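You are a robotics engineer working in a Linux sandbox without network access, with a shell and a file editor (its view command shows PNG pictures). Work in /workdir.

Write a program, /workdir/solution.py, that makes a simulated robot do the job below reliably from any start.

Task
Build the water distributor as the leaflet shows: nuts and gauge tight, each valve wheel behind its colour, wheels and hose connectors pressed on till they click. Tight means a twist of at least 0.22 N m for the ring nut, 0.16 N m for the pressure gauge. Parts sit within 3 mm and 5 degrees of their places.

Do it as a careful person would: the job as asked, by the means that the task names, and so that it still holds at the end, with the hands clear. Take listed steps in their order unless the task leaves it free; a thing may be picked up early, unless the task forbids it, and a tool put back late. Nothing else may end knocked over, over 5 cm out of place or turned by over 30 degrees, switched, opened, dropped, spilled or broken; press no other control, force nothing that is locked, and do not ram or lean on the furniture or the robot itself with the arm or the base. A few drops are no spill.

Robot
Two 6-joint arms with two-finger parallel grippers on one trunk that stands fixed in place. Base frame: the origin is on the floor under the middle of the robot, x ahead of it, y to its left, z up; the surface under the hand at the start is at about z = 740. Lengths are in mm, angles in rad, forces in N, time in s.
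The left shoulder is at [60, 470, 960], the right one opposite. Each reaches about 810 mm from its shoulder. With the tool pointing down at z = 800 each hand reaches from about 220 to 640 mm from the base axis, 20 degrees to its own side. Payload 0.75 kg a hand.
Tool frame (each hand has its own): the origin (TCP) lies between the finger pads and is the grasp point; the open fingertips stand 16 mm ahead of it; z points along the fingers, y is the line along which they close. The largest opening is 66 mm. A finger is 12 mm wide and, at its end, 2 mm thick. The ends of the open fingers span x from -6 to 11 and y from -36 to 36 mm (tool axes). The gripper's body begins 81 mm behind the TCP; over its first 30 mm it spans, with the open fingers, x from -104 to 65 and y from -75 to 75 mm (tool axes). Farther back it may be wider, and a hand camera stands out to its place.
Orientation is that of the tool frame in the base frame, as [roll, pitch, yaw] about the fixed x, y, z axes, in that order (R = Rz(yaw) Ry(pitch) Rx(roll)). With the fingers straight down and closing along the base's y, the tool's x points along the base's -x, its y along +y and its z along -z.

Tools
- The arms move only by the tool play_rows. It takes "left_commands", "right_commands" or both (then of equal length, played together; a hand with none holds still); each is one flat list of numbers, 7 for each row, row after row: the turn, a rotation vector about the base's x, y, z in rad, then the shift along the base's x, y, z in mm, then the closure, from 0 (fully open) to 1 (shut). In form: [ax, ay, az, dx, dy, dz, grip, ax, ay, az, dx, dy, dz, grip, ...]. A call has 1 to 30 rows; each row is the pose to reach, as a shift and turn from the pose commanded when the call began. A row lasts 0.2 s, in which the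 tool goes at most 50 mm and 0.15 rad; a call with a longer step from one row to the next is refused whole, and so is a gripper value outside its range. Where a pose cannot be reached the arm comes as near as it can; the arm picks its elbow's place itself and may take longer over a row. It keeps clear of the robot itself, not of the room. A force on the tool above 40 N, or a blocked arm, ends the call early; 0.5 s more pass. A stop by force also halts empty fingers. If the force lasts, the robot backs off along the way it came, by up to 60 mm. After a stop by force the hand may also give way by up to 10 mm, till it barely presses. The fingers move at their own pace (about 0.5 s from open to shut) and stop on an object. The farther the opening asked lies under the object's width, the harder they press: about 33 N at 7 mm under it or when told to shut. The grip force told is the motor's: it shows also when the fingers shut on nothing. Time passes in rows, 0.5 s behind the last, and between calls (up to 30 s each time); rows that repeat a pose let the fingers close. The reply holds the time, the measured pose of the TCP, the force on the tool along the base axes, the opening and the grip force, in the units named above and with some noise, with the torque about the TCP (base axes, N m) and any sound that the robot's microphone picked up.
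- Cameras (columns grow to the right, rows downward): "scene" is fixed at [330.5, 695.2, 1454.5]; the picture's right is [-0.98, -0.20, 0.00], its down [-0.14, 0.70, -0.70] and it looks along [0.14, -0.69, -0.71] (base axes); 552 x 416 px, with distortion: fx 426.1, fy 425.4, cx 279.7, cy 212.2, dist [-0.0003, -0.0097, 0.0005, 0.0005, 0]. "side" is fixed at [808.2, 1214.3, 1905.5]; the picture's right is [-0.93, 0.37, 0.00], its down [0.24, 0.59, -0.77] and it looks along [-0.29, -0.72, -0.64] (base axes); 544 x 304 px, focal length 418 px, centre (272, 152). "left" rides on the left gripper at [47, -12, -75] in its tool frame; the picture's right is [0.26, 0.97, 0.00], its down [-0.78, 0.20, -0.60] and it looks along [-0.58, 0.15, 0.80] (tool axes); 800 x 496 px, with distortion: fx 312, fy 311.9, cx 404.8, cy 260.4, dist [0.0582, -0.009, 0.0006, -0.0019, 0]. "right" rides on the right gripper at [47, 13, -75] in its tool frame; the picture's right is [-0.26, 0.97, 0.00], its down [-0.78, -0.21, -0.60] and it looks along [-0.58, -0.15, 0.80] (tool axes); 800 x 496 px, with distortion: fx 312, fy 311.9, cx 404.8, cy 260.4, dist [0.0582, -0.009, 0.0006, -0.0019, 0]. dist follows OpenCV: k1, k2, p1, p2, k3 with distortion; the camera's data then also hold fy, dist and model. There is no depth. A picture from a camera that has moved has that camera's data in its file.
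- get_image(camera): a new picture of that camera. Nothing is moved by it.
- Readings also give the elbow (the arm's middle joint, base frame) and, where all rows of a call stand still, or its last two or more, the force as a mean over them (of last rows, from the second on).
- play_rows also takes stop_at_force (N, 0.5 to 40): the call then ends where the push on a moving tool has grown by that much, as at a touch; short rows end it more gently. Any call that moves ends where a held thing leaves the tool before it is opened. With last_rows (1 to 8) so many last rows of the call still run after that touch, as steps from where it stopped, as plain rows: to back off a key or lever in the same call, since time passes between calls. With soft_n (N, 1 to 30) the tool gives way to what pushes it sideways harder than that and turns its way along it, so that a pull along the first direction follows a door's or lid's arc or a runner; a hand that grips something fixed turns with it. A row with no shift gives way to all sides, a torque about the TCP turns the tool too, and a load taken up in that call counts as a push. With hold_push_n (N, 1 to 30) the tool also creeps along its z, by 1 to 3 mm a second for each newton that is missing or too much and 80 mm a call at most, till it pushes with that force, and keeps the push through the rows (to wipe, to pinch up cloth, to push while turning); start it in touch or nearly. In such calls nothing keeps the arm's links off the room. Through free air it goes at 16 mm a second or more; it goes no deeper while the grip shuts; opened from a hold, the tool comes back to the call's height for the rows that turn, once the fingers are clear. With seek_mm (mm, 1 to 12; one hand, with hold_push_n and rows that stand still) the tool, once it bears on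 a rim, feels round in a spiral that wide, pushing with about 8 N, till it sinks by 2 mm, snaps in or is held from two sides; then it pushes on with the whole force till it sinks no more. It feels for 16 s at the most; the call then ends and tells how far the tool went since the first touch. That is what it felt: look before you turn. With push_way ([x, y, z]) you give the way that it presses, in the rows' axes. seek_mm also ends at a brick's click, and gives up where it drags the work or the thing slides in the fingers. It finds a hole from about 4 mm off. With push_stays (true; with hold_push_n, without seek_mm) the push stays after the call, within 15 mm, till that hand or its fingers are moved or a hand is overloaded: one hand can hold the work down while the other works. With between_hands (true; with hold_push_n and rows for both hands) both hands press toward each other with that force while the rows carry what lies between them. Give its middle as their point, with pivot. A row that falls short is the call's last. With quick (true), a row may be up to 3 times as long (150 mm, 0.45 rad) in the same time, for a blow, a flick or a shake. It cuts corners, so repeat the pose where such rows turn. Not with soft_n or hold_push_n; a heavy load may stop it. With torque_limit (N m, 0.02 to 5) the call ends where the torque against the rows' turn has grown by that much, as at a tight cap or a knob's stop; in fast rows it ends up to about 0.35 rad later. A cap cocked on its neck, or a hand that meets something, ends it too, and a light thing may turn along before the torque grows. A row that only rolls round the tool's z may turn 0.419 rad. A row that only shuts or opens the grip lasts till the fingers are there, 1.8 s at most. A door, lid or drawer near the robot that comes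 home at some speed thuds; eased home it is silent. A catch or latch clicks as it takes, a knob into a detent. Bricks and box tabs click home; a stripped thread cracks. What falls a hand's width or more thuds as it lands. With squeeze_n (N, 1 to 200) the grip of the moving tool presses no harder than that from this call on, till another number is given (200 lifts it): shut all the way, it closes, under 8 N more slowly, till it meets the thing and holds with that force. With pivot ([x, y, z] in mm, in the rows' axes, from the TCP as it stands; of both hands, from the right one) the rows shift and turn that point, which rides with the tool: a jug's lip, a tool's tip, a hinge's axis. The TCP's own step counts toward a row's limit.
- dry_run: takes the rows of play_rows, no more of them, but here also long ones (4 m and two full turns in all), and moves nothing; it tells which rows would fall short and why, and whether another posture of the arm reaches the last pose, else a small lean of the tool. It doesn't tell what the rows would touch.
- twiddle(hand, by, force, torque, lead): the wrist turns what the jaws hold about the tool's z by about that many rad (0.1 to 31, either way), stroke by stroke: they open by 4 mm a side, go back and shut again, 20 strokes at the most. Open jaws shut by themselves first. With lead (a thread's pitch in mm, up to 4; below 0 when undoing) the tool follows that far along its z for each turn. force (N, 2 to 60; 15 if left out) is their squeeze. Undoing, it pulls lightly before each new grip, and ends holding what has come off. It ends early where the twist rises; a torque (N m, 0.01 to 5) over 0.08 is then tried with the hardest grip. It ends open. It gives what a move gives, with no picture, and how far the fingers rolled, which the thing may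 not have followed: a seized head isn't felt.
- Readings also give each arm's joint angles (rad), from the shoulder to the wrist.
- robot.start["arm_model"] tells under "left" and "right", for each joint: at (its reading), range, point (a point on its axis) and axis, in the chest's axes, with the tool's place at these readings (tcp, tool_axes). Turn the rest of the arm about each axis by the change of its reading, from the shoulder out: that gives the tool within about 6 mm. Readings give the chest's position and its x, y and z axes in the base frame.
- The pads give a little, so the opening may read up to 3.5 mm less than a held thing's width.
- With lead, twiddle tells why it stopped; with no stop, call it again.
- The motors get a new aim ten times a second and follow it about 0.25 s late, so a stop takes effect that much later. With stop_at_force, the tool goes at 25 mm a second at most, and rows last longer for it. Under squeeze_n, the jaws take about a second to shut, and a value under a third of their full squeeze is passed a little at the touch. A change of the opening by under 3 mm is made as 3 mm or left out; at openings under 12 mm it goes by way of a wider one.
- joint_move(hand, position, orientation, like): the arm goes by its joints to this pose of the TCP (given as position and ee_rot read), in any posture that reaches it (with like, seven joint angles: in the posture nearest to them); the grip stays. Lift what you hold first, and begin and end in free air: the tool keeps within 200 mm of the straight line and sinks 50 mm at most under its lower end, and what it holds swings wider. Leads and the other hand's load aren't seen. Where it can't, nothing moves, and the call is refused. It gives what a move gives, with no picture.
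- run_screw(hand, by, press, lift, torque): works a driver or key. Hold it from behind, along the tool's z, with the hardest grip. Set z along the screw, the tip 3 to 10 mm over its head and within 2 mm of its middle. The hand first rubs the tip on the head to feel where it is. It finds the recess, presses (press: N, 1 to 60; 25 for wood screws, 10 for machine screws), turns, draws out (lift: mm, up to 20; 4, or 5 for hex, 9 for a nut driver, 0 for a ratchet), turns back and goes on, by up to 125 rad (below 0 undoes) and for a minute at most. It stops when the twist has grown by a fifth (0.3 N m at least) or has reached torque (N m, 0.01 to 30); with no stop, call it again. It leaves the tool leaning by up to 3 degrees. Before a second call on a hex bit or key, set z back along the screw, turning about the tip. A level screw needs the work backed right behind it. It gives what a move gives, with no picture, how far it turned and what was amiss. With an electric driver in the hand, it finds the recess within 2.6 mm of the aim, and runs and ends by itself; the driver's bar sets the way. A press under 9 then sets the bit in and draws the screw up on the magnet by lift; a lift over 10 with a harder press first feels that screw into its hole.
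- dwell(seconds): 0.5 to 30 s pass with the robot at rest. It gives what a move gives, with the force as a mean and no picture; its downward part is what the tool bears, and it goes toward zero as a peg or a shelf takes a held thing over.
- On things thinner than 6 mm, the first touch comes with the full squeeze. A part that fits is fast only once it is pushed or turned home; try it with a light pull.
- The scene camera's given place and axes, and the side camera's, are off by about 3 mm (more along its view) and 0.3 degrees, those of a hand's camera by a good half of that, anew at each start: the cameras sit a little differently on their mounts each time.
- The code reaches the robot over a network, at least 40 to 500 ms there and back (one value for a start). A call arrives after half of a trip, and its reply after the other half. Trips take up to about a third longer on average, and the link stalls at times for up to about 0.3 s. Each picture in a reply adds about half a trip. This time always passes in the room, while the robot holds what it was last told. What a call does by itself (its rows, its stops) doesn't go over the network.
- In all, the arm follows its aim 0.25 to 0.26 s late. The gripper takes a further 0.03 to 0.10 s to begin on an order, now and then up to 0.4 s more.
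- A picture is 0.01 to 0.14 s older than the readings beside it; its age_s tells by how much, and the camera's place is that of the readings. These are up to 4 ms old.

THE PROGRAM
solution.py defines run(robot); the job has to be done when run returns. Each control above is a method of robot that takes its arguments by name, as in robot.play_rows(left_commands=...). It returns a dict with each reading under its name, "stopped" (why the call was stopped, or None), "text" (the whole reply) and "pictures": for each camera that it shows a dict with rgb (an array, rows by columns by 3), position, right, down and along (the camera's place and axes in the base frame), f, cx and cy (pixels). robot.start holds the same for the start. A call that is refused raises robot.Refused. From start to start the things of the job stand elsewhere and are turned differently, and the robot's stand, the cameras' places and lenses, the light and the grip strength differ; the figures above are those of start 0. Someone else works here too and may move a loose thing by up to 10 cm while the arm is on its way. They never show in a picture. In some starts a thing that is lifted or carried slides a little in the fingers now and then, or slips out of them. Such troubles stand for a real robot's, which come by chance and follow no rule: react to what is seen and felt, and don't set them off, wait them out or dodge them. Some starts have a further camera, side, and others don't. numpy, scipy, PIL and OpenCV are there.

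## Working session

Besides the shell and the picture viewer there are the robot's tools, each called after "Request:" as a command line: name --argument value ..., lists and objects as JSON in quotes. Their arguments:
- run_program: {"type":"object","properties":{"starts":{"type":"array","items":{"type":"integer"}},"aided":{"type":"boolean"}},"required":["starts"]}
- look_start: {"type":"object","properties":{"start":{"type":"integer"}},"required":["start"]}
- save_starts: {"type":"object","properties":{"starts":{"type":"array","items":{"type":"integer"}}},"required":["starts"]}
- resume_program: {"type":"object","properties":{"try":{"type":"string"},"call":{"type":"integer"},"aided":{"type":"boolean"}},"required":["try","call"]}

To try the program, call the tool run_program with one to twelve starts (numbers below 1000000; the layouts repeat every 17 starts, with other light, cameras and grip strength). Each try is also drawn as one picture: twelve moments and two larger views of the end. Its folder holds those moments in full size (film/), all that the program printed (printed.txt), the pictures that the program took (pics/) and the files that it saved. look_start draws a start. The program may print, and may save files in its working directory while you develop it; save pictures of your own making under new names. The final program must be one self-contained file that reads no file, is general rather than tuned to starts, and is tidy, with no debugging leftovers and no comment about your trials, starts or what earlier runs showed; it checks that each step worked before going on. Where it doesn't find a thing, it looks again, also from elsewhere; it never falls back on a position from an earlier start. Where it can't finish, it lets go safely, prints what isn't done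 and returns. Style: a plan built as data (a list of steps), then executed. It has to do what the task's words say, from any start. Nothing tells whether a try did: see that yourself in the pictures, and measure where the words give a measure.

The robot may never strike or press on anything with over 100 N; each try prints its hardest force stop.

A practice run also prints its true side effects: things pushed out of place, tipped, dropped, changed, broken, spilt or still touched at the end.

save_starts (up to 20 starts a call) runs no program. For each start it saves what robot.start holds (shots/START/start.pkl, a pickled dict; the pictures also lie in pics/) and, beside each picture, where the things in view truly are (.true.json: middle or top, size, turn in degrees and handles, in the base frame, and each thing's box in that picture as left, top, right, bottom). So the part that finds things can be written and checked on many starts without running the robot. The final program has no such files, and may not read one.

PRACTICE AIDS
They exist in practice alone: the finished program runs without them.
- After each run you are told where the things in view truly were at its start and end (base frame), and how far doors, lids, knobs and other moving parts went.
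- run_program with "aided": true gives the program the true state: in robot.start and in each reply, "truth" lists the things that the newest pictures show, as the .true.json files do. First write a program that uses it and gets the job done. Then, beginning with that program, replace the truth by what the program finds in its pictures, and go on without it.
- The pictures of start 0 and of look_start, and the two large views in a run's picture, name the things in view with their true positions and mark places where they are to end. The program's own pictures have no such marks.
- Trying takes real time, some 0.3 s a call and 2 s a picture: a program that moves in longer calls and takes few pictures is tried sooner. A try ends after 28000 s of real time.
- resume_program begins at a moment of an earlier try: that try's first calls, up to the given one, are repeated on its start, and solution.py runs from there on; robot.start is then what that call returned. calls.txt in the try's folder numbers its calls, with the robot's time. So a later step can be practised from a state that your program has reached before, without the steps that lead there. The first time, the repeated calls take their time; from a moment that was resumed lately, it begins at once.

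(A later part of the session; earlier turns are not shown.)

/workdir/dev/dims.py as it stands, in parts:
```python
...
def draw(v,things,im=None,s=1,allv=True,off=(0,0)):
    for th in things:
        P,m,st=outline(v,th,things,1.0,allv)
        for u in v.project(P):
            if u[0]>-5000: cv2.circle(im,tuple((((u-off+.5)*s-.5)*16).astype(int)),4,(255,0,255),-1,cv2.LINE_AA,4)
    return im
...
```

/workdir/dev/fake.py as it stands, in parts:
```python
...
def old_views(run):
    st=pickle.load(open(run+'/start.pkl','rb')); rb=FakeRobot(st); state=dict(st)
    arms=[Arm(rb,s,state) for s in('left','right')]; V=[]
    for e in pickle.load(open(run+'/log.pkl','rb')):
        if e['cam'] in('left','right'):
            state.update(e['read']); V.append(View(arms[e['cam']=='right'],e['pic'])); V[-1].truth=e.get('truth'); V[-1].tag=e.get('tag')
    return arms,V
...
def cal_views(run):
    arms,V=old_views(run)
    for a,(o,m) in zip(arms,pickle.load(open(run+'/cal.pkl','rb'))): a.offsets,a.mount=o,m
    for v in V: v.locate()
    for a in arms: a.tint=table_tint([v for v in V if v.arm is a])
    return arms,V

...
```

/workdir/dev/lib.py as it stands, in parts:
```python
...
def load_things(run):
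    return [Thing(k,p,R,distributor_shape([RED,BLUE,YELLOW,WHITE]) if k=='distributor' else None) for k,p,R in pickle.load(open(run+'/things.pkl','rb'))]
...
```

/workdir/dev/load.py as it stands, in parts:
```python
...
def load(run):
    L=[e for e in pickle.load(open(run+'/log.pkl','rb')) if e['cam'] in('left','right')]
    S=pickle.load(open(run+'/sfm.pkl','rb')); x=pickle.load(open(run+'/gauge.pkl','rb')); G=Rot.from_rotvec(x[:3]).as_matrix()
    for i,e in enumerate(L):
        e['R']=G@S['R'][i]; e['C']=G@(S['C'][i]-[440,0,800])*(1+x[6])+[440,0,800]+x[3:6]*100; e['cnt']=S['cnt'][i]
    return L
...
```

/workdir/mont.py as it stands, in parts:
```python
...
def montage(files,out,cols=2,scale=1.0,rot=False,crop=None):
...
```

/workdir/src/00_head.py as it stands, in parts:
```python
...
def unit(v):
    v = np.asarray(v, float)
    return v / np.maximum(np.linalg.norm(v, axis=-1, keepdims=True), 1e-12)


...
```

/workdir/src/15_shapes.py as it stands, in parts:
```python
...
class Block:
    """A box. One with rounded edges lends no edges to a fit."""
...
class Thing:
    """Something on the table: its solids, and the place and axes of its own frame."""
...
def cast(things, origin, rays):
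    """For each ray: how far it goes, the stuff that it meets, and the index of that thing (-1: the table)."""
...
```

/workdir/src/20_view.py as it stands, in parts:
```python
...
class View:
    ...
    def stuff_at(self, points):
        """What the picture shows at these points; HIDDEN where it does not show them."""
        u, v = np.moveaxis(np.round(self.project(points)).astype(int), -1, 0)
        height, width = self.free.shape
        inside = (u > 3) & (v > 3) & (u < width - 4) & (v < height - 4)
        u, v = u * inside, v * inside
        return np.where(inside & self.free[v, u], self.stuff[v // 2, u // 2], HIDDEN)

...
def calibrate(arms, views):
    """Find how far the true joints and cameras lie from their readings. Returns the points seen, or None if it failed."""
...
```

```bash
cd /workdir && cat src/30_fit.py src/40_room.py dev/lib.py dev/fake.py dev/calall.py dev/layouts.py dev/sv.py
```

```text
# ---------------------------------------------------------------- fitting shapes to pictures


def sample(picture, pixels):
    """Smoothed colours of a picture at fractional pixels of shape (n, m, 2)."""
    pixels = np.clip(pixels, 0, np.array(picture.shape[1::-1]) - 1)
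    low, high = np.maximum(pixels.min((0, 1)).astype(int) - 3, 0), pixels.max((0, 1)).astype(int) + 5
    patch = cv2.GaussianBlur(picture[low[1]:high[1], low[0]:high[0]].astype(np.float32), (0, 0), 0.7)
    return cv2.remap(patch, (pixels - low).astype(np.float32), None, cv2.INTER_LINEAR, borderMode=cv2.BORDER_REPLICATE)


def edge_profiles(view, thing, others, steps):
    """Visible edge points of a thing, the directions across them, and how strong an edge the picture shows along these."""
    eye = (view.C - thing.p) @ thing.R
    gap = max(1.5, norm(thing.middle - view.C) / 90)
    points, tangents = (np.vstack(part) @ thing.R.T for part in zip(*(solid.edges(eye, gap) for solid in thing.solids)))
    points += thing.p
    keep = view.shows(points)
    points, across = points[keep], unit(np.cross(tangents[keep], points[keep] - view.C))
    depth = np.linalg.norm(points - view.C, axis=1)
    far, stuff, _ = cast([thing] + others, view.C, unit(np.r_[points - 0.12 * across, points + 0.12 * across] - view.C))
    far, stuff = far.reshape(2, -1), stuff.reshape(2, -1)
    keep = (far.min(0) > depth - 3.5) & (stuff[0] != stuff[1])
    if keep.sum() < 5:
        return None
    points, across, pixel = points[keep], across[keep], depth[keep] / view.K[0, 0]
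    colours = sample(view.rgb, view.project(points[:, None] + across[:, None] * steps[:, None]))
    strength = np.linalg.norm(np.gradient(colours, steps, axis=1), axis=2) * pixel[:, None]
    strength = np.minimum(strength, 60) ** 3
    return points, across, pixel, strength / (strength.max(1, keepdims=True) + 8 ** 3)


def fit(thing, views, others, spread, frame=np.eye(3), reaches=(6, 2.5)):
    """Move a thing till its edges lie on those in the pictures. `spread`: how far it may shift and turn along the frame's axes."""
    stiffness = np.diag(np.r_[spread[:3], rad(spread[3:])] ** -2.0)
    moved = np.zeros(6)
    for reach in reaches:
        steps = np.linspace(-reach, reach, 41)
        found = [f for f in (edge_profiles(view, thing, others, steps) for view in views) if f]
        if not found:
            return 0.0
        points, across, pixel, strength = (np.concatenate(part) for part in zip(*found))
        middle = thing.middle
        J, x = np.c_[across @ frame, np.cross(points - middle, across) @ frame], np.zeros(6)
        for width in np.geomspace(reach / 2, 0.5, 14):
            near = strength * np.exp(-0.5 * ((steps - (J @ x)[:, None]) / np.maximum(width, pixel)[:, None]) ** 2)
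            weight = near.max(1) / np.maximum(pixel, 0.4) ** 2 / 4
            x = np.linalg.solve(J.T * weight @ J + stiffness, J.T * weight @ (near @ steps / (near.sum(1) + 1e-9)) - stiffness @ moved)
        moved += x
        spin = turn(frame @ x[3:])
        thing.p, thing.R = middle + spin @ (thing.p - middle) + frame @ x[:3], spin @ thing.R
    return float(np.mean(near.max(1) > 0.3))
# ---------------------------------------------------------------- room to move

CELL = 2.0
CORNER = np.array([130.0, -720.0])
CELLS = (390, 720)
RINGS = (0, 1, 2, 3, 5, 8)


def skin(corners, gap):
    """Points about `gap` apart on the surface of the convex hull of some corners."""
    points = []
    for a, b, c in corners[ConvexHull(corners).simplices]:
        n = int(max(norm(b - a), norm(c - a), norm(c - b)) / gap * 2) + 1
        points += [a + (i * (b - a) + j * (c - a)) / n for i in range(n + 1) for j in range(n + 1 - i)]
    points = np.vstack([corners, points])
    return points[np.union1d(np.unique(np.floor(points / gap), axis=0, return_index=True)[1], np.arange(len(corners)))]


def box(x, y, z):
    return np.array(list(itertools.product(x, y, z)), float)


FINGER = np.vstack([skin(BLADE, 8), skin(KNUCKLE, 10), skin(box((-3, 8), (0, 2.5), (4, 16)), 4)])
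BODY = np.vstack([skin(box((-40, 20), (-77, 77), (-115, -72)), 14), skin(box((35, 65), (-34, 34), (-105, -78)), 10),
                  skin(box((-120, -60), (-27, 27), (-148, -88)), 16), skin(box((-45, 45), (-45, 45), (-235, -115)), 32)])


def hand_points(*widths):
    """Points on the hand, in the tool's frame, with the fingers at these openings."""
    return np.vstack([BODY] + [(FINGER + [0, width / 2, 0]) * [1, side, 1] for width in widths for side in (1, -1)])


def cell_of(points):
    return tuple(np.clip(np.round((points[..., k] - CORNER[k]) / CELL).astype(int), 0, CELLS[k] - 1) for k in (0, 1))


def cell_places(rows, columns, z):
    return np.stack(np.broadcast_arrays(CORNER[0] + CELL * rows, CORNER[1] + CELL * columns, z), -1)


def footprint(thing):
    """The cells that a thing covers, and its height there."""
    key = thing.p.tobytes() + thing.R.tobytes()
    if thing.notes.get("footprint", [None])[0] != key:
        middles, sizes = np.array([thing.at(s.middle) for s in thing.solids]), np.array([[s.size] for s in thing.solids])
        low, high = cell_of((middles - sizes).min(0)), cell_of((middles + sizes).max(0))
        rows, columns = np.mgrid[low[0]:high[0] + 1, low[1]:high[1] + 1].reshape(2, -1)
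        sky = thing.middle + [0.01, 0.01, 3e4]
        rays = unit(cell_places(rows, columns, TABLE) - sky)
        far, _, index = cast([thing], sky, rays)
        met = index == 0
        thing.notes["footprint"] = key, (rows[met], columns[met]), sky[2] + far[met] * rays[met, 2]
    return thing.notes["footprint"][1:]


class Relief:
    """Height map of some things, which tells how much room points have. What stands right at the place `bare` is left out."""

    def __init__(self, things, bare=None):
        height = np.zeros(CELLS, np.float32)
        for thing in things:
            cells, tops = footprint(thing)
            height[cells] = np.maximum(height[cells], tops)
        if bare is not None:
            cv2.circle(height, [int(i) for i in cell_of(bare)[::-1]], 8, 0, -1)
        self.rings = np.stack([cv2.dilate(height, cv2.getStructuringElement(cv2.MORPH_ELLIPSE, (2 * r + 1,) * 2)) for r in RINGS], -1)

    def room(self, points):
        """Distance of points from the things, up to 16 mm."""
        above = np.maximum(points[..., 2:].astype(np.float32) - self.rings[cell_of(points)], 0)
        return np.minimum(np.hypot(above, CELL * np.float32([0, 0.7, 1.5, 2.5, 4, 6.5])).min(-1), 16)

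    def clearance(self, p, R, points):
        """For each pose: the least room of these points of the tool. Only the fingertips may come close to the table."""
        floor = TABLE - np.where(points[:, 2] > -15, 6, 0)
        least = []
        for i in range(0, len(p), 100):
            places = p[i:i + 100, None] + points @ R[i:i + 100].transpose(0, 2, 1)
            least.append(np.minimum(self.room(places), places[..., 2] - floor).min(1))
        return np.concatenate(least) if least else np.zeros(0)


import glob,sys,pickle,time,os
for _f in sorted(glob.glob('/workdir/src/*.py')):
    exec(compile(open(_f).read(),_f,'exec'))
np.set_printoptions(precision=2,suppress=True,linewidth=200)
def extra(r):
    return ' | '.join(l for l in r['text'].split('\n') if not l.startswith(('clock','left_','right_','chest','left joints','right joints')))
class Rig:
    def __init__(s,robot,cal=None,resume=None):
        sys.stdout=open('out.txt','w',buffering=1)
        if 'arm_model' not in robot.start:
            st=pickle.load(open(os.path.dirname(cal)+'/start.pkl','rb')); robot.start['arm_model']=st['arm_model']; print('no arm model',list(robot.start))
        s.robot=robot; s.state=dict(robot.start); s.arms=[Arm(robot,h,s.state) for h in('left','right')]; s.log=[]; s.truth=robot.start.get('truth')
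        pickle.dump(robot.start,open('start.pkl','wb'))
        if cal:
            C=pickle.load(open(cal,'rb')); pickle.dump(C,open('cal.pkl','wb'))
            for a,(o,m) in zip(s.arms,C): a.offsets,a.mount=o,m
        for a in s.arms: a.closure=1.0 if a.read('gripper_force')>3 else max(0,1-a.width/66)
        s.T=load_things(os.path.dirname(cal)) if cal else []; s.snaps={}
        if resume:
            s.snaps=pickle.load(open('/workdir/runs/%s/snaps.pkl'%resume,'rb')); t=s.state['clock']
            k=min(s.snaps,key=lambda k:abs(k-t)); print('resume at',t,k); aa,s.T=pickle.loads(s.snaps[k]); s.snaps={j:v for j,v in s.snaps.items() if j<=k}
            for a,d in zip(s.arms,aa): a.aim,a.closure,a.held=d
        old=Arm.call
        def call(a,name,**kw):
            r=old(a,name,**kw); s.snap(); return r
        Arm.call=call
    def snap(s):
        s.snaps[s.state['clock']]=pickle.dumps(([(a.aim,a.closure,a.held) for a in s.arms],s.T)); pickle.dump(s.snaps,open('snaps.pkl','wb'))
    def pic(s,a,tag=''):
        c=a if isinstance(a,str) else a.side
        r=s.robot.get_image(camera=c); s.truth=r.get('truth',s.truth)
        s.log.append(dict(cam=c,tag=tag,pic=r['pictures'][c],truth=s.truth,read={k:v for k,v in s.state.items() if k not in('pictures','text','truth')}))
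        return None if isinstance(a,str) else View(a,r['pictures'][c])
    def save(s): pickle.dump(s.log,open('log.pkl','wb'))
    def show(s,a,tag=''):
        print(tag,a.side,a.pose()[0],'F',a.read('ft_force'),'T',a.read('ft_torque'),'w',a.width,a.read('gripper_force'),extra(s.state))
    def tru(s,name,near=None):
        T=[t for t in s.truth if name in t['name']]
        if near is not None: T.sort(key=lambda t:norm(np.array(t['centre'][:2])-near[:2]))
        return T[0]
def load_things(run):
    return [Thing(k,p,R,distributor_shape([RED,BLUE,YELLOW,WHITE]) if k=='distributor' else None) for k,p,R in pickle.load(open(run+'/things.pkl','rb'))]
def rows(*steps): return [float(v) for s in steps for v in s]
def xpick(G,A,th,h,Tl,w,T,dbg=True):
    oth=[t for t in T if t is not th]
    def goal(): return np.array([th.p[0],th.p[1],741.3+h])-unit(Tl[:,0]*[1,1,0])*2.6/max(abs(Tl[2,2]),.5)
    A.fingers(w+26); A.move(goal()+[0,0,70],Tl); A.move(goal()+[0,0,45],Tl); v=G.pic(A,'above'); p0=th.p.copy(); th.p[2]=741.3
    s=fit(th,[v],oth,[6,6,.01,.01,.01,.01]); p=goal(); print('look',th.kind,th.p-p0,'%.2f'%s,end=' ')
    A.move(p,Tl,step=15); print('down',A.pose()[0]-p,end=' '); A.settle(p,Tl,within=1); print('settled',A.pose()[0]-p)
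    A.fingers(0); p1,R1=A.pose(); loc=R1.T@(th.p-p1); Rl=R1.T@th.R; mid=loc+Rl@th.solids[0].middle; loc[1]-=mid[1]
    A.move(np.r_[p[:2],860],Tl); A.held=(th,loc,Rl); print('  w',A.width,'grasp',loc); xheld(G,A,T)
def xheld(G,A,T):
    th,loc,Rl=A.held; v=G.pic(A,'held'); th.p=v.p+v.tool@loc; th.R=v.tool@Rl
    s=fit(th,[v],[t for t in T if t is not th],[2,1,.5,1,4,.01],v.tool,(3,2))
    A.held=(th,v.tool.T@(th.p-v.p),v.tool.T@th.R); print('  held',A.held[1],'axis',np.degrees(A.held[2][:2,2]),'%.2f'%s)
def xpose(A,p,Tl):
    """tool pose that puts held part upright with its origin at p"""
    th,loc,Rl=A.held; R=align(Tl@Rl[:,2],Z)@Tl; return p-R@loc,R
def xwhere(A):
    p,R=A.pose(); return p+R@A.held[1]
def xheld2(G,A,B,T):
    th,loc,Rl=A.held; v=G.pic(A,'held'); v2=G.pic(B,'held2'); oth=[t for t in T if t is not th]
    for vs,sp in (([v],[2,1,.5,1,4,.01]),([v],[2,1,2,1,4,.01]),([v,v2],[2,1,2,1,4,.01])):
        th.p=v.p+v.tool@loc; th.R=v.tool@Rl
        s=fit(th,vs,oth,sp,v.tool,(3,2))
        print('   ',len(vs),'views',v.tool.T@(th.p-v.p),'axis',np.degrees((v.tool.T@th.R)[:2,2]),'%.2f'%s)
    A.held=(th,v.tool.T@(th.p-v.p),v.tool.T@th.R)
def swung(A,pose,d):
    """pose turned about the wrist so that the held part shifts by d"""
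    p,R=pose; w=p-A.hand*R[:,2]; tip=p+R@A.held[1]; S=align(tip-w,tip+d-w); return w+S@(p-w),S@R
def xmate(G,A,c,Tl,T,cap=0.9,sd=1.3,deep=4.5,inn=-2.4,n=25,up=5):
    """poke till in. c = origin of the part when it just meets the rim"""
    g=np.stack(np.meshgrid(*[np.arange(-5,5.01,.25)]*2),-1); P=np.exp(-.5*(g**2).sum(-1)/sd**2)
    A.move(*xpose(A,c+[0,0,25],Tl)); bias=np.zeros(2)
    for k in range(n):
        S=ndimage.gaussian_filter(P,4); d=g.reshape(-1,2)[S.argmax()]
        Pp=lambda z:xpose(A,c+np.r_[d-bias,z],Tl)
        A.follow([Pp(z) for z in(up+6,up+6,up+2,up)],rest=0) if k==0 else None
        A.play([Pp(z) for z in((up+3,up+3,up,1,-deep) if k else (1,-deep))])
        e=xwhere(A)-c; print('   poke',k,d,e,A.read('ft_force'),extra(A.state))
        if e[2]<inn: return e
        bias+=.25*(e[:2]-d)
        P*=1-.9/(1+np.exp((np.linalg.norm(g-e[:2],axis=-1)-cap)/.2))
        if k%5==4:
            A.follow([Pp(z) for z in(8,16,16)]); xheld(G,A,T); A.follow([Pp(z) for z in(12,8,up)])
    A.move(*xpose(A,c+[0,0,25],Tl))
def xpress(G,A,c,Tl,zs,F=0):
    for z in zs:
        A.play([xpose(A,c+[0,0,z],Tl)],force=(0,0,-F)); print('   press',z,xwhere(A)-c,A.read('ft_force'),A.width,extra(A.state))
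def xrelease(G,A,w,up=60):
    p,R=A.pose(); A.play([(p,R)]); print('   unload',A.pose()[0]-p,A.read('ft_force')); A.fingers(w); print('   open',A.pose()[0]-p,extra(A.state)); A.hang(); A.move(p+[0,0,up],R); A.held=None

def xhome(G,A,c,Tl,depth,Fs=(6,12,18,22,26,29)):
    for F in Fs:
        e=xwhere(A)-c
        r=A.play([xpose(A,c+[0,0,max(e[2]-2,depth-1)],Tl)],force=(0,0,-F)); print('   press',F,xwhere(A)-c,A.read('ft_force'),A.read('ft_torque'),A.width,extra(A.state))
        if r['stopped'] or A.read('ft_force')[2]>31: break
def tr(G,name,c):
    t=G.tru(name,c); print('    truth',t['name'],t['centre'],'yaw',t['yaw'],'tilt',t['tilt'],t['foot_top_z'],{k:v for k,v in t.items() if k not in('name','centre','yaw','tilt','foot_top_z','size')})
def yawof(A):
    Rr=A.pose()[1]; return np.degrees(np.arctan2(-Rr[1,0],-Rr[0,0]))
from lib import *
class FakeRobot:
    def __init__(s,start): s.start=start
def old_views(run):
    st=pickle.load(open(run+'/start.pkl','rb')); rb=FakeRobot(st); state=dict(st)
    arms=[Arm(rb,s,state) for s in('left','right')]; V=[]
    for e in pickle.load(open(run+'/log.pkl','rb')):
        if e['cam'] in('left','right'):
            state.update(e['read']); V.append(View(arms[e['cam']=='right'],e['pic'])); V[-1].truth=e.get('truth'); V[-1].tag=e.get('tag')
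    return arms,V
def stat_masks(arms,V):
    M={}
    for a in arms:
        g=np.array([cv2.cvtColor(v.rgb,cv2.COLOR_RGB2GRAY) for v in V if v.arm is a and v.width>60])
        M[a.side]=~cv2.dilate((np.percentile(g,85,axis=0)<60).astype(np.uint8),np.ones((9,9))).astype(bool)
    View.clear=lambda s,m=0:M[s.arm.side]
def cal_views(run):
    arms,V=old_views(run)
    for a,(o,m) in zip(arms,pickle.load(open(run+'/cal.pkl','rb'))): a.offsets,a.mount=o,m
    for v in V: v.locate()
    for a in arms: a.tint=table_tint([v for v in V if v.arm is a])
    return arms,V

PAL=np.array([(170,190,200),(0,120,220),(0,150,0),(0,0,0),(255,255,255),(0,0,255),(255,80,0),(0,255,255),(200,200,0),(150,150,255),(120,0,120),(60,60,60)],np.uint8)
def labels(v): return PAL[np.where(v.free[::2,::2],v.stuff,HIDDEN)][::-1,::-1]
sys.path.insert(0,'/workdir'); from mont import montage
import sys; sys.path.insert(0,'/workdir/dev')
from fake import *
from dims import truth_things
from scipy.optimize import least_squares
for run in sys.argv[1:]:
    arms,V=old_views(run); t=time.time(); ok=calibrate(arms,V); dt=time.time()-t
    pickle.dump([(a.offsets,a.mount) for a in arms],open(run+'/cal.pkl','wb'))
    tt=[]
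    for v in V:
        for t in v.truth:
            if not any(t['name']==u['name'] and t['centre']==u['centre'] for u in tt): tt.append(t)
    T=truth_things(tt); P0=np.array([t.p for t in T]); S=[]
    for th in T:
        th.p=th.p+[0,0,1.5]
        S.append(fit(th,V,[o for o in T if o is not th],[8,8,3,.5,.5,2] if th.kind=='distributor' else [8,8,3,.01,.01,.01],reaches=(8,4,2.5)))
    P=np.array([t.p for t in T]); res=lambda x:((P0-P0.mean(0))@turn(x[:3]).T+P0.mean(0)+x[3:]-P).ravel(); x=least_squares(res,np.zeros(6),loss='soft_l1').x
    print(run,ok,'%.0fs'%dt,'rigid',np.degrees(x[:3]),x[3:],'res',np.sqrt((res(x).reshape(-1,3)**2).mean(0)),'minscore %.2f'%min(S),np.degrees(arms[0].offsets),np.degrees(arms[1].offsets))
    pickle.dump([(t.kind,t.p,t.R) for t in T],open(run+'/things.pkl','wb')); pickle.dump(tt,open(run+'/truth.pkl','wb'))
import sys; sys.path.insert(0,'/workdir/dev')
from lib import *
import json
def truth_of(s):
    T=[]
    for n in range(s,25,17):
      for f in glob.glob(f'/workdir/shots/{n}/pics/*.true.json'):
        d=json.load(open(f)); d=d if isinstance(d,list) else d.get('things',d)
        for t in d:
            if not any(t['name']==u['name'] and norm(np.array(t['centre'])-u['centre'])<5 for u in T): T.append(t)
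    return T
if __name__=='__main__':
    ims=[]
    for s in range(17):
        im=np.full((270,480,3),255,np.uint8); k=.45
        P=lambda p:(int(240-p[1]*k),int(270-(p[0]-180)*k))
        for sy in(470,-470):
            for r in(594,680): cv2.circle(im,P((60,sy)),int(r*k),(210,210,210),1)
        for t in truth_of(s):
            c=np.array(t['centre']); n=t['name']
            if 'distrib' in n:
                R=turn(Z*rad(t['yaw'])); cv2.polylines(im,[np.array([P(c+R@[a,b,0]) for a,b in((-172,-61),(176,-61),(176,61),(-172,61))])],True,(0,120,0),1)
                for q in SOCKETS+[STUD]+NIPPLES: cv2.circle(im,P(c+R@q),3,(0,120,0),-1)
                cv2.rectangle(im,P(c+[-155,50,0]),P(c+[-115,220,0]),(100,170,220),1); cv2.line(im,P(c+[150,-220,0]),P(c+[150,220,0]),(0,0,0)); cv2.line(im,P(c+[-235,-420,0]),P(c+[-235,420,0]),(150,150,150))
            else:
                col=(0,160,230) if 'insert' in n else (0,0,0) if 'nut' in n else (0,200,0) if 'conn' in n else (200,0,200) if 'gauge' in n else (255,0,0)
                cv2.circle(im,P(c),int(t['size'][1]/2*k+1),col,-1 if t['tilt']<5 else 1)
        cv2.putText(im,str(s),(5,20),0,.7,(0,0,0),2); cv2.rectangle(im,(0,0),(479,269),(0,0,0)); ims.append(im)
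    sys.path.insert(0,'/workdir'); from mont import montage
    montage(ims,'/workdir/tmp/a.png',3)
SURVEY=[(240, 260, 930, -10, 15), (490, 200, 950, -30, 35), (470, 160, 960, -50, 35), (480, 410, 910, -100, -20), (460, 430, 950, -110, -10), (480, 330, 960, -60, -10), (490, 20, 940, -90, 30), (390, 60, 980, -140, -25), (360, 220, 960, -80, -35), (340, 210, 960, -120, -40), (290, 290, 1000, -100, -35), (440, -20, 980, -10, 30), (430, 60, 920, 40, -15), (440, 260, 960, 10, -25), (490, 380, 890, 90, -40)]
```

```bash
cd /workdir && cat solution.py; cat dev/dims.py dev/feas.py mont.py; ls runs | tail -20; ls runs/030_start0 runs/030_start0/pics | head -60; df -h /workdir | tail -1
```

```text
import sys; sys.path.insert(0,'/workdir/dev')
from lib import *
from sv import SURVEY
def run(robot):
    G=Rig(robot)
    park=lambda sg:(np.array([270,sg*420,960.]),tool(0))
    R=G.arms[1]; R.follow(R.arc(park(-1)))
    for A,sg in zip(G.arms,(1,-1)):
        for x,y,z,h,l in SURVEY[::sg]:
            w=A.arc((np.array([x,sg*y,z],float),tool(sg*h,l))); low=min((p+hand_points(66)@Rr.T)[:,2].min() for p,Rr in w)
            r=A.follow(w,rest=2); G.pic(A); print(len(w),'%.0f'%low,A.pose()[0]-w[-1][0],G.state['clock'],extra(r))
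        A.follow(A.arc(park(sg)))
    G.pic('scene'); G.save()
import sys; sys.path.insert(0,'/workdir/dev')
from fake import *
from mont import montage
def samp(im,uv): 
    sh=uv.shape[:-1]; u=uv.reshape(-1,2).astype(np.float32); n=len(u); pad=(-n)%1000
    o=cv2.remap(im,np.r_[u,np.zeros((pad,2),np.float32)].reshape(-1,1000,2),None,cv2.INTER_LINEAR)
    return o.reshape(n+pad,-1)[:n].reshape(*sh,-1)
def outline(v,th,things,gap=1.5,allv=False):
    eye=(v.C-th.p)@th.R; E=[s.edges(eye,gap) for s in th.solids]
    P=np.vstack([e[0] for e in E])@th.R.T+th.p; T=np.vstack([e[1] for e in E])@th.R.T
    d=np.linalg.norm(P-v.C,axis=1); m=unit(np.cross(T,P-v.C))*.12
    far,st,ix=cast(things,v.C,unit(np.r_[P+m,P-m]-v.C)); far=far.reshape(2,-1); st=st.reshape(2,-1)
    ok=(far.min(0)>d-3.5)&((st[0]!=st[1])|allv)
    return P[ok],m[ok],st[:,ok]
def draw(v,things,im=None,s=1,allv=True,off=(0,0)):
    for th in things:
        P,m,st=outline(v,th,things,1.0,allv)
        for u in v.project(P):
            if u[0]>-5000: cv2.circle(im,tuple((((u-off+.5)*s-.5)*16).astype(int)),4,(255,0,255),-1,cv2.LINE_AA,4)
    return im
def truth_things(truth):
    T=[]
    for t in truth:
        R=turn(Z*rad(t['yaw'])); c=np.array(t['centre']); c[2]=740
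        if 'distrib' in t['name']: T.append(Thing('distributor',c,R,distributor_shape([RED,BLUE,YELLOW,WHITE])))
        elif t['tilt']<3:
            k={'valve insert':'insert','ring nut':'nut','pressure gauge':'gauge','hose connector':'connector'}.get(t['name'],t['name'].replace(' valve',''))
            T.append(Thing(k,c,R))
    return T
def crop(v,things,c,rad_mm,size=400,allv=True):
    u=v.project(c); r=int(rad_mm*312/((c-v.C)@v.R[:,2])); o=(u-r).astype(int); s=size/(2*r)
    im=cv2.warpAffine(v.rgb[...,::-1],np.array([[s,0,(.5-o[0])*s-.5],[0,s,(.5-o[1])*s-.5]]),(size,size),flags=cv2.INTER_CUBIC)
    im=(255*(im/255.)**.65).astype(np.uint8).copy()
    return draw(v,things,im,s,allv,o)[::-1,::-1]
import sys; sys.path.insert(0,'/workdir/dev')
from layouts import *
from fake import FakeRobot
st=pickle.load(open('/workdir/shots/0/start.pkl','rb')); arms=[Arm(FakeRobot(st),s,dict(st)) for s in('left','right')]
print(len(hand_points(30)),np.degrees(arms[0].limits).T)
PAD=np.array([2.6,0,9])
for s in range(17):
    t=[t for t in truth_of(s) if 'distrib' in t['name']][0]; c=np.array(t['centre']); c[2]=740; c[0]-=float(sys.argv[1]) if len(sys.argv)>1 else 0
    D=Thing('distributor',c,turn(Z*rad(t['yaw'])),distributor_shape([RED,BLUE,YELLOW,WHITE]))
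    ins=[Thing('insert',D.at(q)-[0,0,15],np.eye(3)) for q in SOCKETS]; nuts=[Thing('nut',D.at(q)-[0,0,10],np.eye(3)) for q in SOCKETS]
    out=''
    for k in range(4):
        rel=Relief([D]+ins[:k]+ins[k+1:]+nuts[:k]+nuts[k+1:],D.at(SOCKETS[k])); g=D.at(SOCKETS[k])+[0,0,-10+11]; best=(0,)
        A=min(arms,key=lambda a:norm(a.shoulder-g))
        for lean in range(0,60,3):
            H=np.arange(-180,180,2.); R=tool(H,lean); p=g-R@PAD; sn=A.strain(p,R); ok=sn<.93
            cl=np.zeros(len(H)); cl[ok]=rel.clearance(p[ok],R[ok],hand_points(35,45)); ok&=cl>3
            lab,n=ndimage.label(ok)
            for j in range(1,n+1):
                r=min((lab==j).sum()*2-2,120)
                if r>best[0]: best=(r,lean,H[lab==j][0])
        out+=' | %s d%3d %s'%(A.side[0],norm((A.shoulder-g)[:2]),'range %3d lean %2d from %4d'%best if best[0] else 'none'.ljust(27))
    print('%2d'%s,out)
import sys,cv2,numpy as np,os
def montage(files,out,cols=2,scale=1.0,rot=False,crop=None):
    ims=[]
    for f in files:
        im=cv2.imread(f) if isinstance(f,str) else f
        if crop: im=im[crop[1]:crop[3],crop[0]:crop[2]]
        if rot: im=im[::-1,::-1].copy()
        if scale!=1: im=cv2.resize(im,None,fx=scale,fy=scale,interpolation=cv2.INTER_CUBIC if scale>1 else cv2.INTER_AREA)
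        im=np.ascontiguousarray(im)
        if isinstance(f,str): cv2.putText(im,os.path.basename(f)[:-4],(3,14),0,.5,(0,255,255),1)
        ims.append(im)
    h=max(i.shape[0] for i in ims); w=max(i.shape[1] for i in ims)
    rows=(len(ims)+cols-1)//cols
    o=np.zeros((rows*h,cols*w,3),np.uint8)
    for k,i in enumerate(ims): o[k//cols*h:k//cols*h+i.shape[0],k%cols*w:k%cols*w+i.shape[1]]=i
    cv2.imwrite(out,o)
if __name__=='__main__':
    import argparse
    a=argparse.ArgumentParser(); a.add_argument('f',nargs='+'); a.add_argument('-o',default='/workdir/tmp/a.png'); a.add_argument('-c',type=int,default=2); a.add_argument('-s',type=float,default=1); a.add_argument('-r',action='store_true'); a.add_argument('-k',type=int,nargs=4)
    a=a.parse_args(); montage(a.f,a.o,a.c,a.s,a.r,a.k)
018_start5
019_start5
020_start5
021_start5
022_start5
023_start5
024_start5
025_start5
026_start5
027_start5
028_start5
029_start4
030_start0
030_start1
030_start2
030_start3
030_start5
030_start6
030_start7
030_start8
runs/030_start0:
cal.pkl
calls.txt
film
film.png
log.pkl
out.txt
pics
printed.txt
snaps.pkl
solution.py
start.pkl
things.pkl
truth.pkl

runs/030_start0/pics:
000_left.json
000_left.png
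000_right.json
000_right.png
000_scene.json
000_scene.png
000_side.json
000_side.png
004_left.json
004_left.png
006_left.json
006_left.png
009_left.json
009_left.png
011_left.json
011_left.png
014_left.json
014_left.png
016_left.json
016_left.png
019_left.json
019_left.png
021_left.json
021_left.png
024_left.json
024_left.png
026_left.json
026_left.png
029_left.json
029_left.png
032_left.json
032_left.png
034_left.json
034_left.png
037_left.json
037_left.png
039_left.json
039_left.png
043_right.json
043_right.png
046_right.json
046_right.png
048_right.json
048_right.png
/dev/vda        252G  2.7G   79G   4% /
```

View /workdir/start0/pics/000_scene.png

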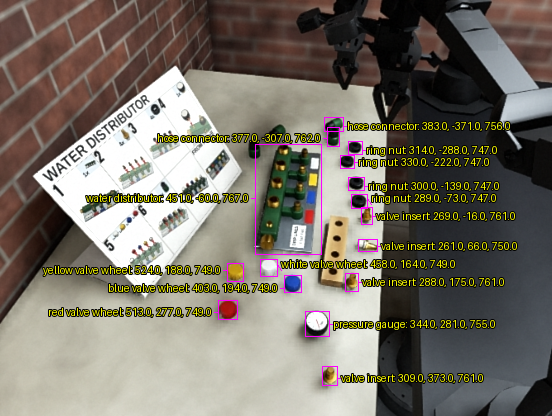

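View /workdir/start0/pics/000_left.png

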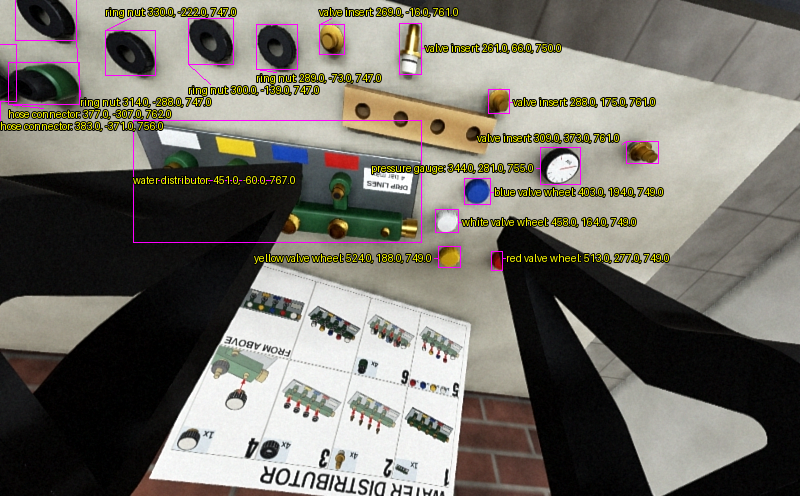

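```bash
cd /workdir && cat > dev/pts.py <<'E'
import sys; sys.path.insert(0,'/workdir/dev')
from fake import *
ims=[]
for run in sys.argv[1:]:
    arms,V=old_views(run); t=time.time(); P=calibrate(arms,V); pickle.dump(P,open(run+'/pts.pkl','wb'))
    near=P[(np.abs(P[:,2]-740)<5)]
    print(run,len(P),'near table',len(near),'above',((P[:,2]>800)).sum(),'%.1fs'%(time.time()-t))
    im=np.full((330,760,3),255,np.uint8)
    for p in P:
        c=(0,160,0) if abs(p[2]-740)<3.5 else (0,0,255) if p[2]>800 else (255,0,0) if p[2]>740 else (120,120,120)
        cv2.circle(im,(int(220-p[1]*.3),int(330-(p[0]-100)*.3)),1,c,-1); cv2.circle(im,(int(440+(p[0]-100)*.3),int(250-(p[2]-600)*.3)),1,c,-1)
    ims.append(im)
montage(ims[:3],'/workdir/tmp/a.png',1)
E
python3 dev/pts.py runs/029_start4 runs/030_start{0,2,3,5,7,8}
```

```text
runs/029_start4 569 near table 2 above 400 5.4s
runs/030_start0 534 near table 10 above 374 5.4s
runs/030_start2 631 near table 2 above 452 6.1s
runs/030_start3 682 near table 7 above 469 5.6s
runs/030_start5 643 near table 5 above 427 5.9s
runs/030_start7 607 near table 8 above 411 6.1s
runs/030_start8 590 near table 7 above 396 7.1s
```

View /workdir/tmp/a.png

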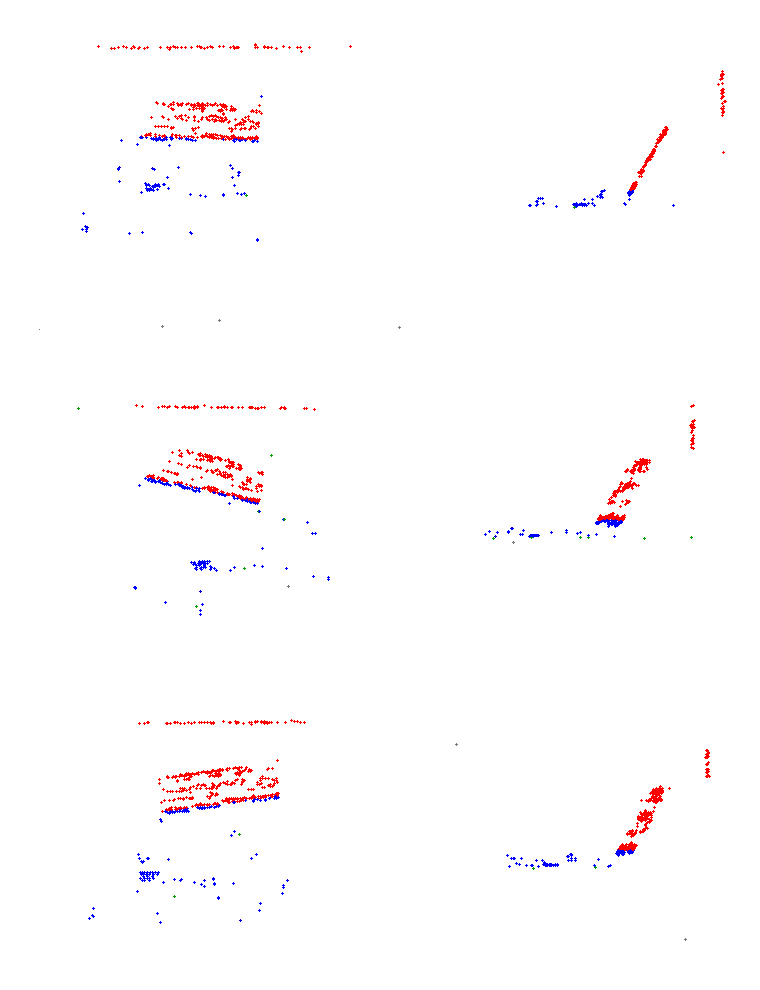

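```bash
cd /workdir && cat > src/35_find.py <<'E'
# ---------------------------------------------------------------- finding things


def find_leaflet(points):
    """The leaning board that carries most of the points seen; None if there is none."""
    points = points[(points[:, 2] > TABLE + 25) & (points[:, 0] > 450)]
    if len(points) < 30:
        return None
    a, b, c = points[np.random.default_rng(0).integers(len(points), size=(3, 300))]
    normals = unit(np.cross(b - a, c - a))
    on = (np.abs(dot(points - a[:, None], normals[:, None])) < 4) & (np.abs(np.abs(normals[:, 2:]) - 0.5) < 0.3)
    points = points[on[on.sum(1).argmax()]]
    if len(points) < 30:
        return None
    middle = points.mean(0)
    normal = np.linalg.svd(points - middle, full_matrices=False)[2][2]
    normal = normal * np.sign(normal[2])
    across = unit(np.cross(Z, normal))
    R = np.stack([across, np.cross(normal, across), normal], 1)
    low, high = np.percentile((points - middle) @ R, [0.5, 99.5], axis=0)
    foot = (TABLE - middle[2]) / R[2, 1]
    return Thing("leaflet", middle, R, [Block((low[0] - 25, high[0] + 25), (foot, high[1] + 30), (-10, 2), HIDDEN, False)])
E
cat > dev/t1.py <<'E'
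import sys; sys.path.insert(0,'/workdir/dev')
from fake import *
from dims import draw
ims=[]
for run,ks in (('runs/029_start4',(1,11)),('runs/030_start0',(2,12))):
    arms,V=cal_views(run); L=find_leaflet(pickle.load(open(run+'/pts.pkl','rb'))); L.solids[0].sharp=True; print(L.p,L.axis,L.solids[0].low,L.solids[0].high)
    for k in ks: ims.append(draw(V[k],[L],V[k].rgb[...,::-1].copy())[::-1,::-1])
montage(ims,'/workdir/tmp/a.png',2,.8)
E
python3 dev/t1.py
```

```text
[783.49  33.93 879.8 ] [-0.87  0.02  0.5 ] [-251.47 -160.94  -10.  ] [188.24 175.01   2.  ]
[701.33  28.28 866.73] [-0.84  0.19  0.5 ] [-234.63 -146.47  -10.  ] [194.61 185.7    2.  ]
```

View /workdir/tmp/a.png

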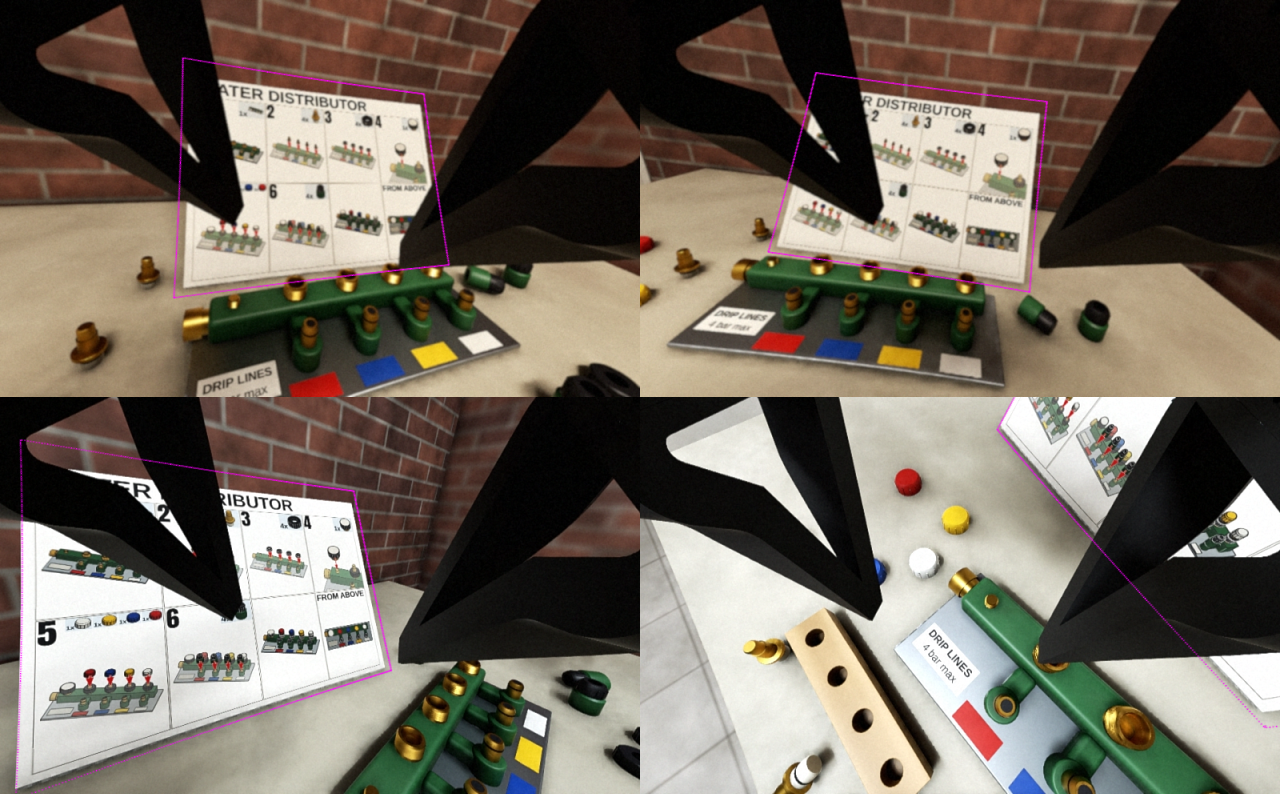

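```bash
cd /workdir && cat > dev/conf.py <<'E'
import sys; sys.path.insert(0,'/workdir/dev')
from fake import *
N=np.zeros((12,12)); names='TOP BRASS GREEN BLACK WHITE RED BLUE YELLOW STEEL WOOD OTHER HIDDEN'.split()
for run in sys.argv[1:]:
    arms,V=cal_views(run); T=load_things(run); L=find_leaflet(pickle.load(open(run+'/pts.pkl','rb')))
    px=np.stack(np.meshgrid(np.arange(4,796,4),np.arange(4,492,4)),-1).reshape(-1,2); n=np.zeros((12,12))
    for v in V:
        rays=v.rays(px); far,st,ix=cast(T+[L],v.C,rays); P=v.C+rays*far[:,None]; seen=v.stuff_at(P)
        ok=(far<450)&(seen!=HIDDEN)&((ix>=0)|((P[:,0]>T[0].p[0]-100)&(np.abs(P[:,1])<400)&(P[:,0]<700)))
        np.add.at(n,(st[ok],seen[ok]),1)
    n/=n.sum(1,keepdims=True)+1e-9; N+=n/len(sys.argv[1:]); print(run,np.diag(n)[:9])
print('       '+' '.join('%6s'%k for k in names))
for k,r in zip(names[:9],N): print('%6s '%k+' '.join('%6.3f'%x for x in r))
E
python3 dev/conf.py runs/029_start4 runs/030_start{0,2,3,5,7,8}
```

```text
runs/029_start4 [0.89 0.69 0.86 0.79 0.77 0.94 0.95 0.81 0.4 ]
runs/030_start0 [0.93 0.7  0.87 0.55 0.49 0.88 0.95 0.75 0.58]
runs/030_start2 [0.9  0.72 0.86 0.7  0.81 0.9  0.94 0.81 0.71]
runs/030_start3 [0.92 0.7  0.87 0.67 0.84 0.86 0.94 0.8  0.55]
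runs/030_start5 [0.91 0.71 0.85 0.7  0.84 0.87 0.92 0.77 0.61]
runs/030_start7 [0.91 0.72 0.88 0.63 0.83 0.9  0.94 0.83 0.74]
runs/030_start8 [0.93 0.68 0.86 0.71 0.73 0.93 0.94 0.8  0.43]
          TOP  BRASS  GREEN  BLACK  WHITE    RED   BLUE YELLOW  STEEL   WOOD  OTHER HIDDEN
   TOP  0.912  0.000  0.013  0.022  0.003  0.000  0.000  0.000  0.002  0.003  0.045  0.000
 BRASS  0.021  0.704  0.052  0.003  0.005  0.003  0.000  0.000  0.000  0.129  0.082  0.000
 GREEN  0.030  0.020  0.864  0.064  0.000  0.000  0.000  0.000  0.007  0.002  0.012  0.000
 BLACK  0.055  0.014  0.010  0.679  0.002  0.000  0.000  0.000  0.198  0.007  0.036  0.000
 WHITE  0.140  0.001  0.000  0.005  0.759  0.000  0.000  0.000  0.073  0.004  0.017  0.000
   RED  0.000  0.000  0.000  0.000  0.000  0.898  0.000  0.000  0.000  0.000  0.101  0.000
  BLUE  0.000  0.000  0.000  0.025  0.003  0.000  0.939  0.000  0.032  0.000  0.000  0.000
YELLOW  0.002  0.116  0.000  0.001  0.000  0.000  0.000  0.795  0.000  0.082  0.002  0.000
 STEEL  0.044  0.002  0.011  0.205  0.132  0.001  0.005  0.000  0.571  0.007  0.022  0.000
```

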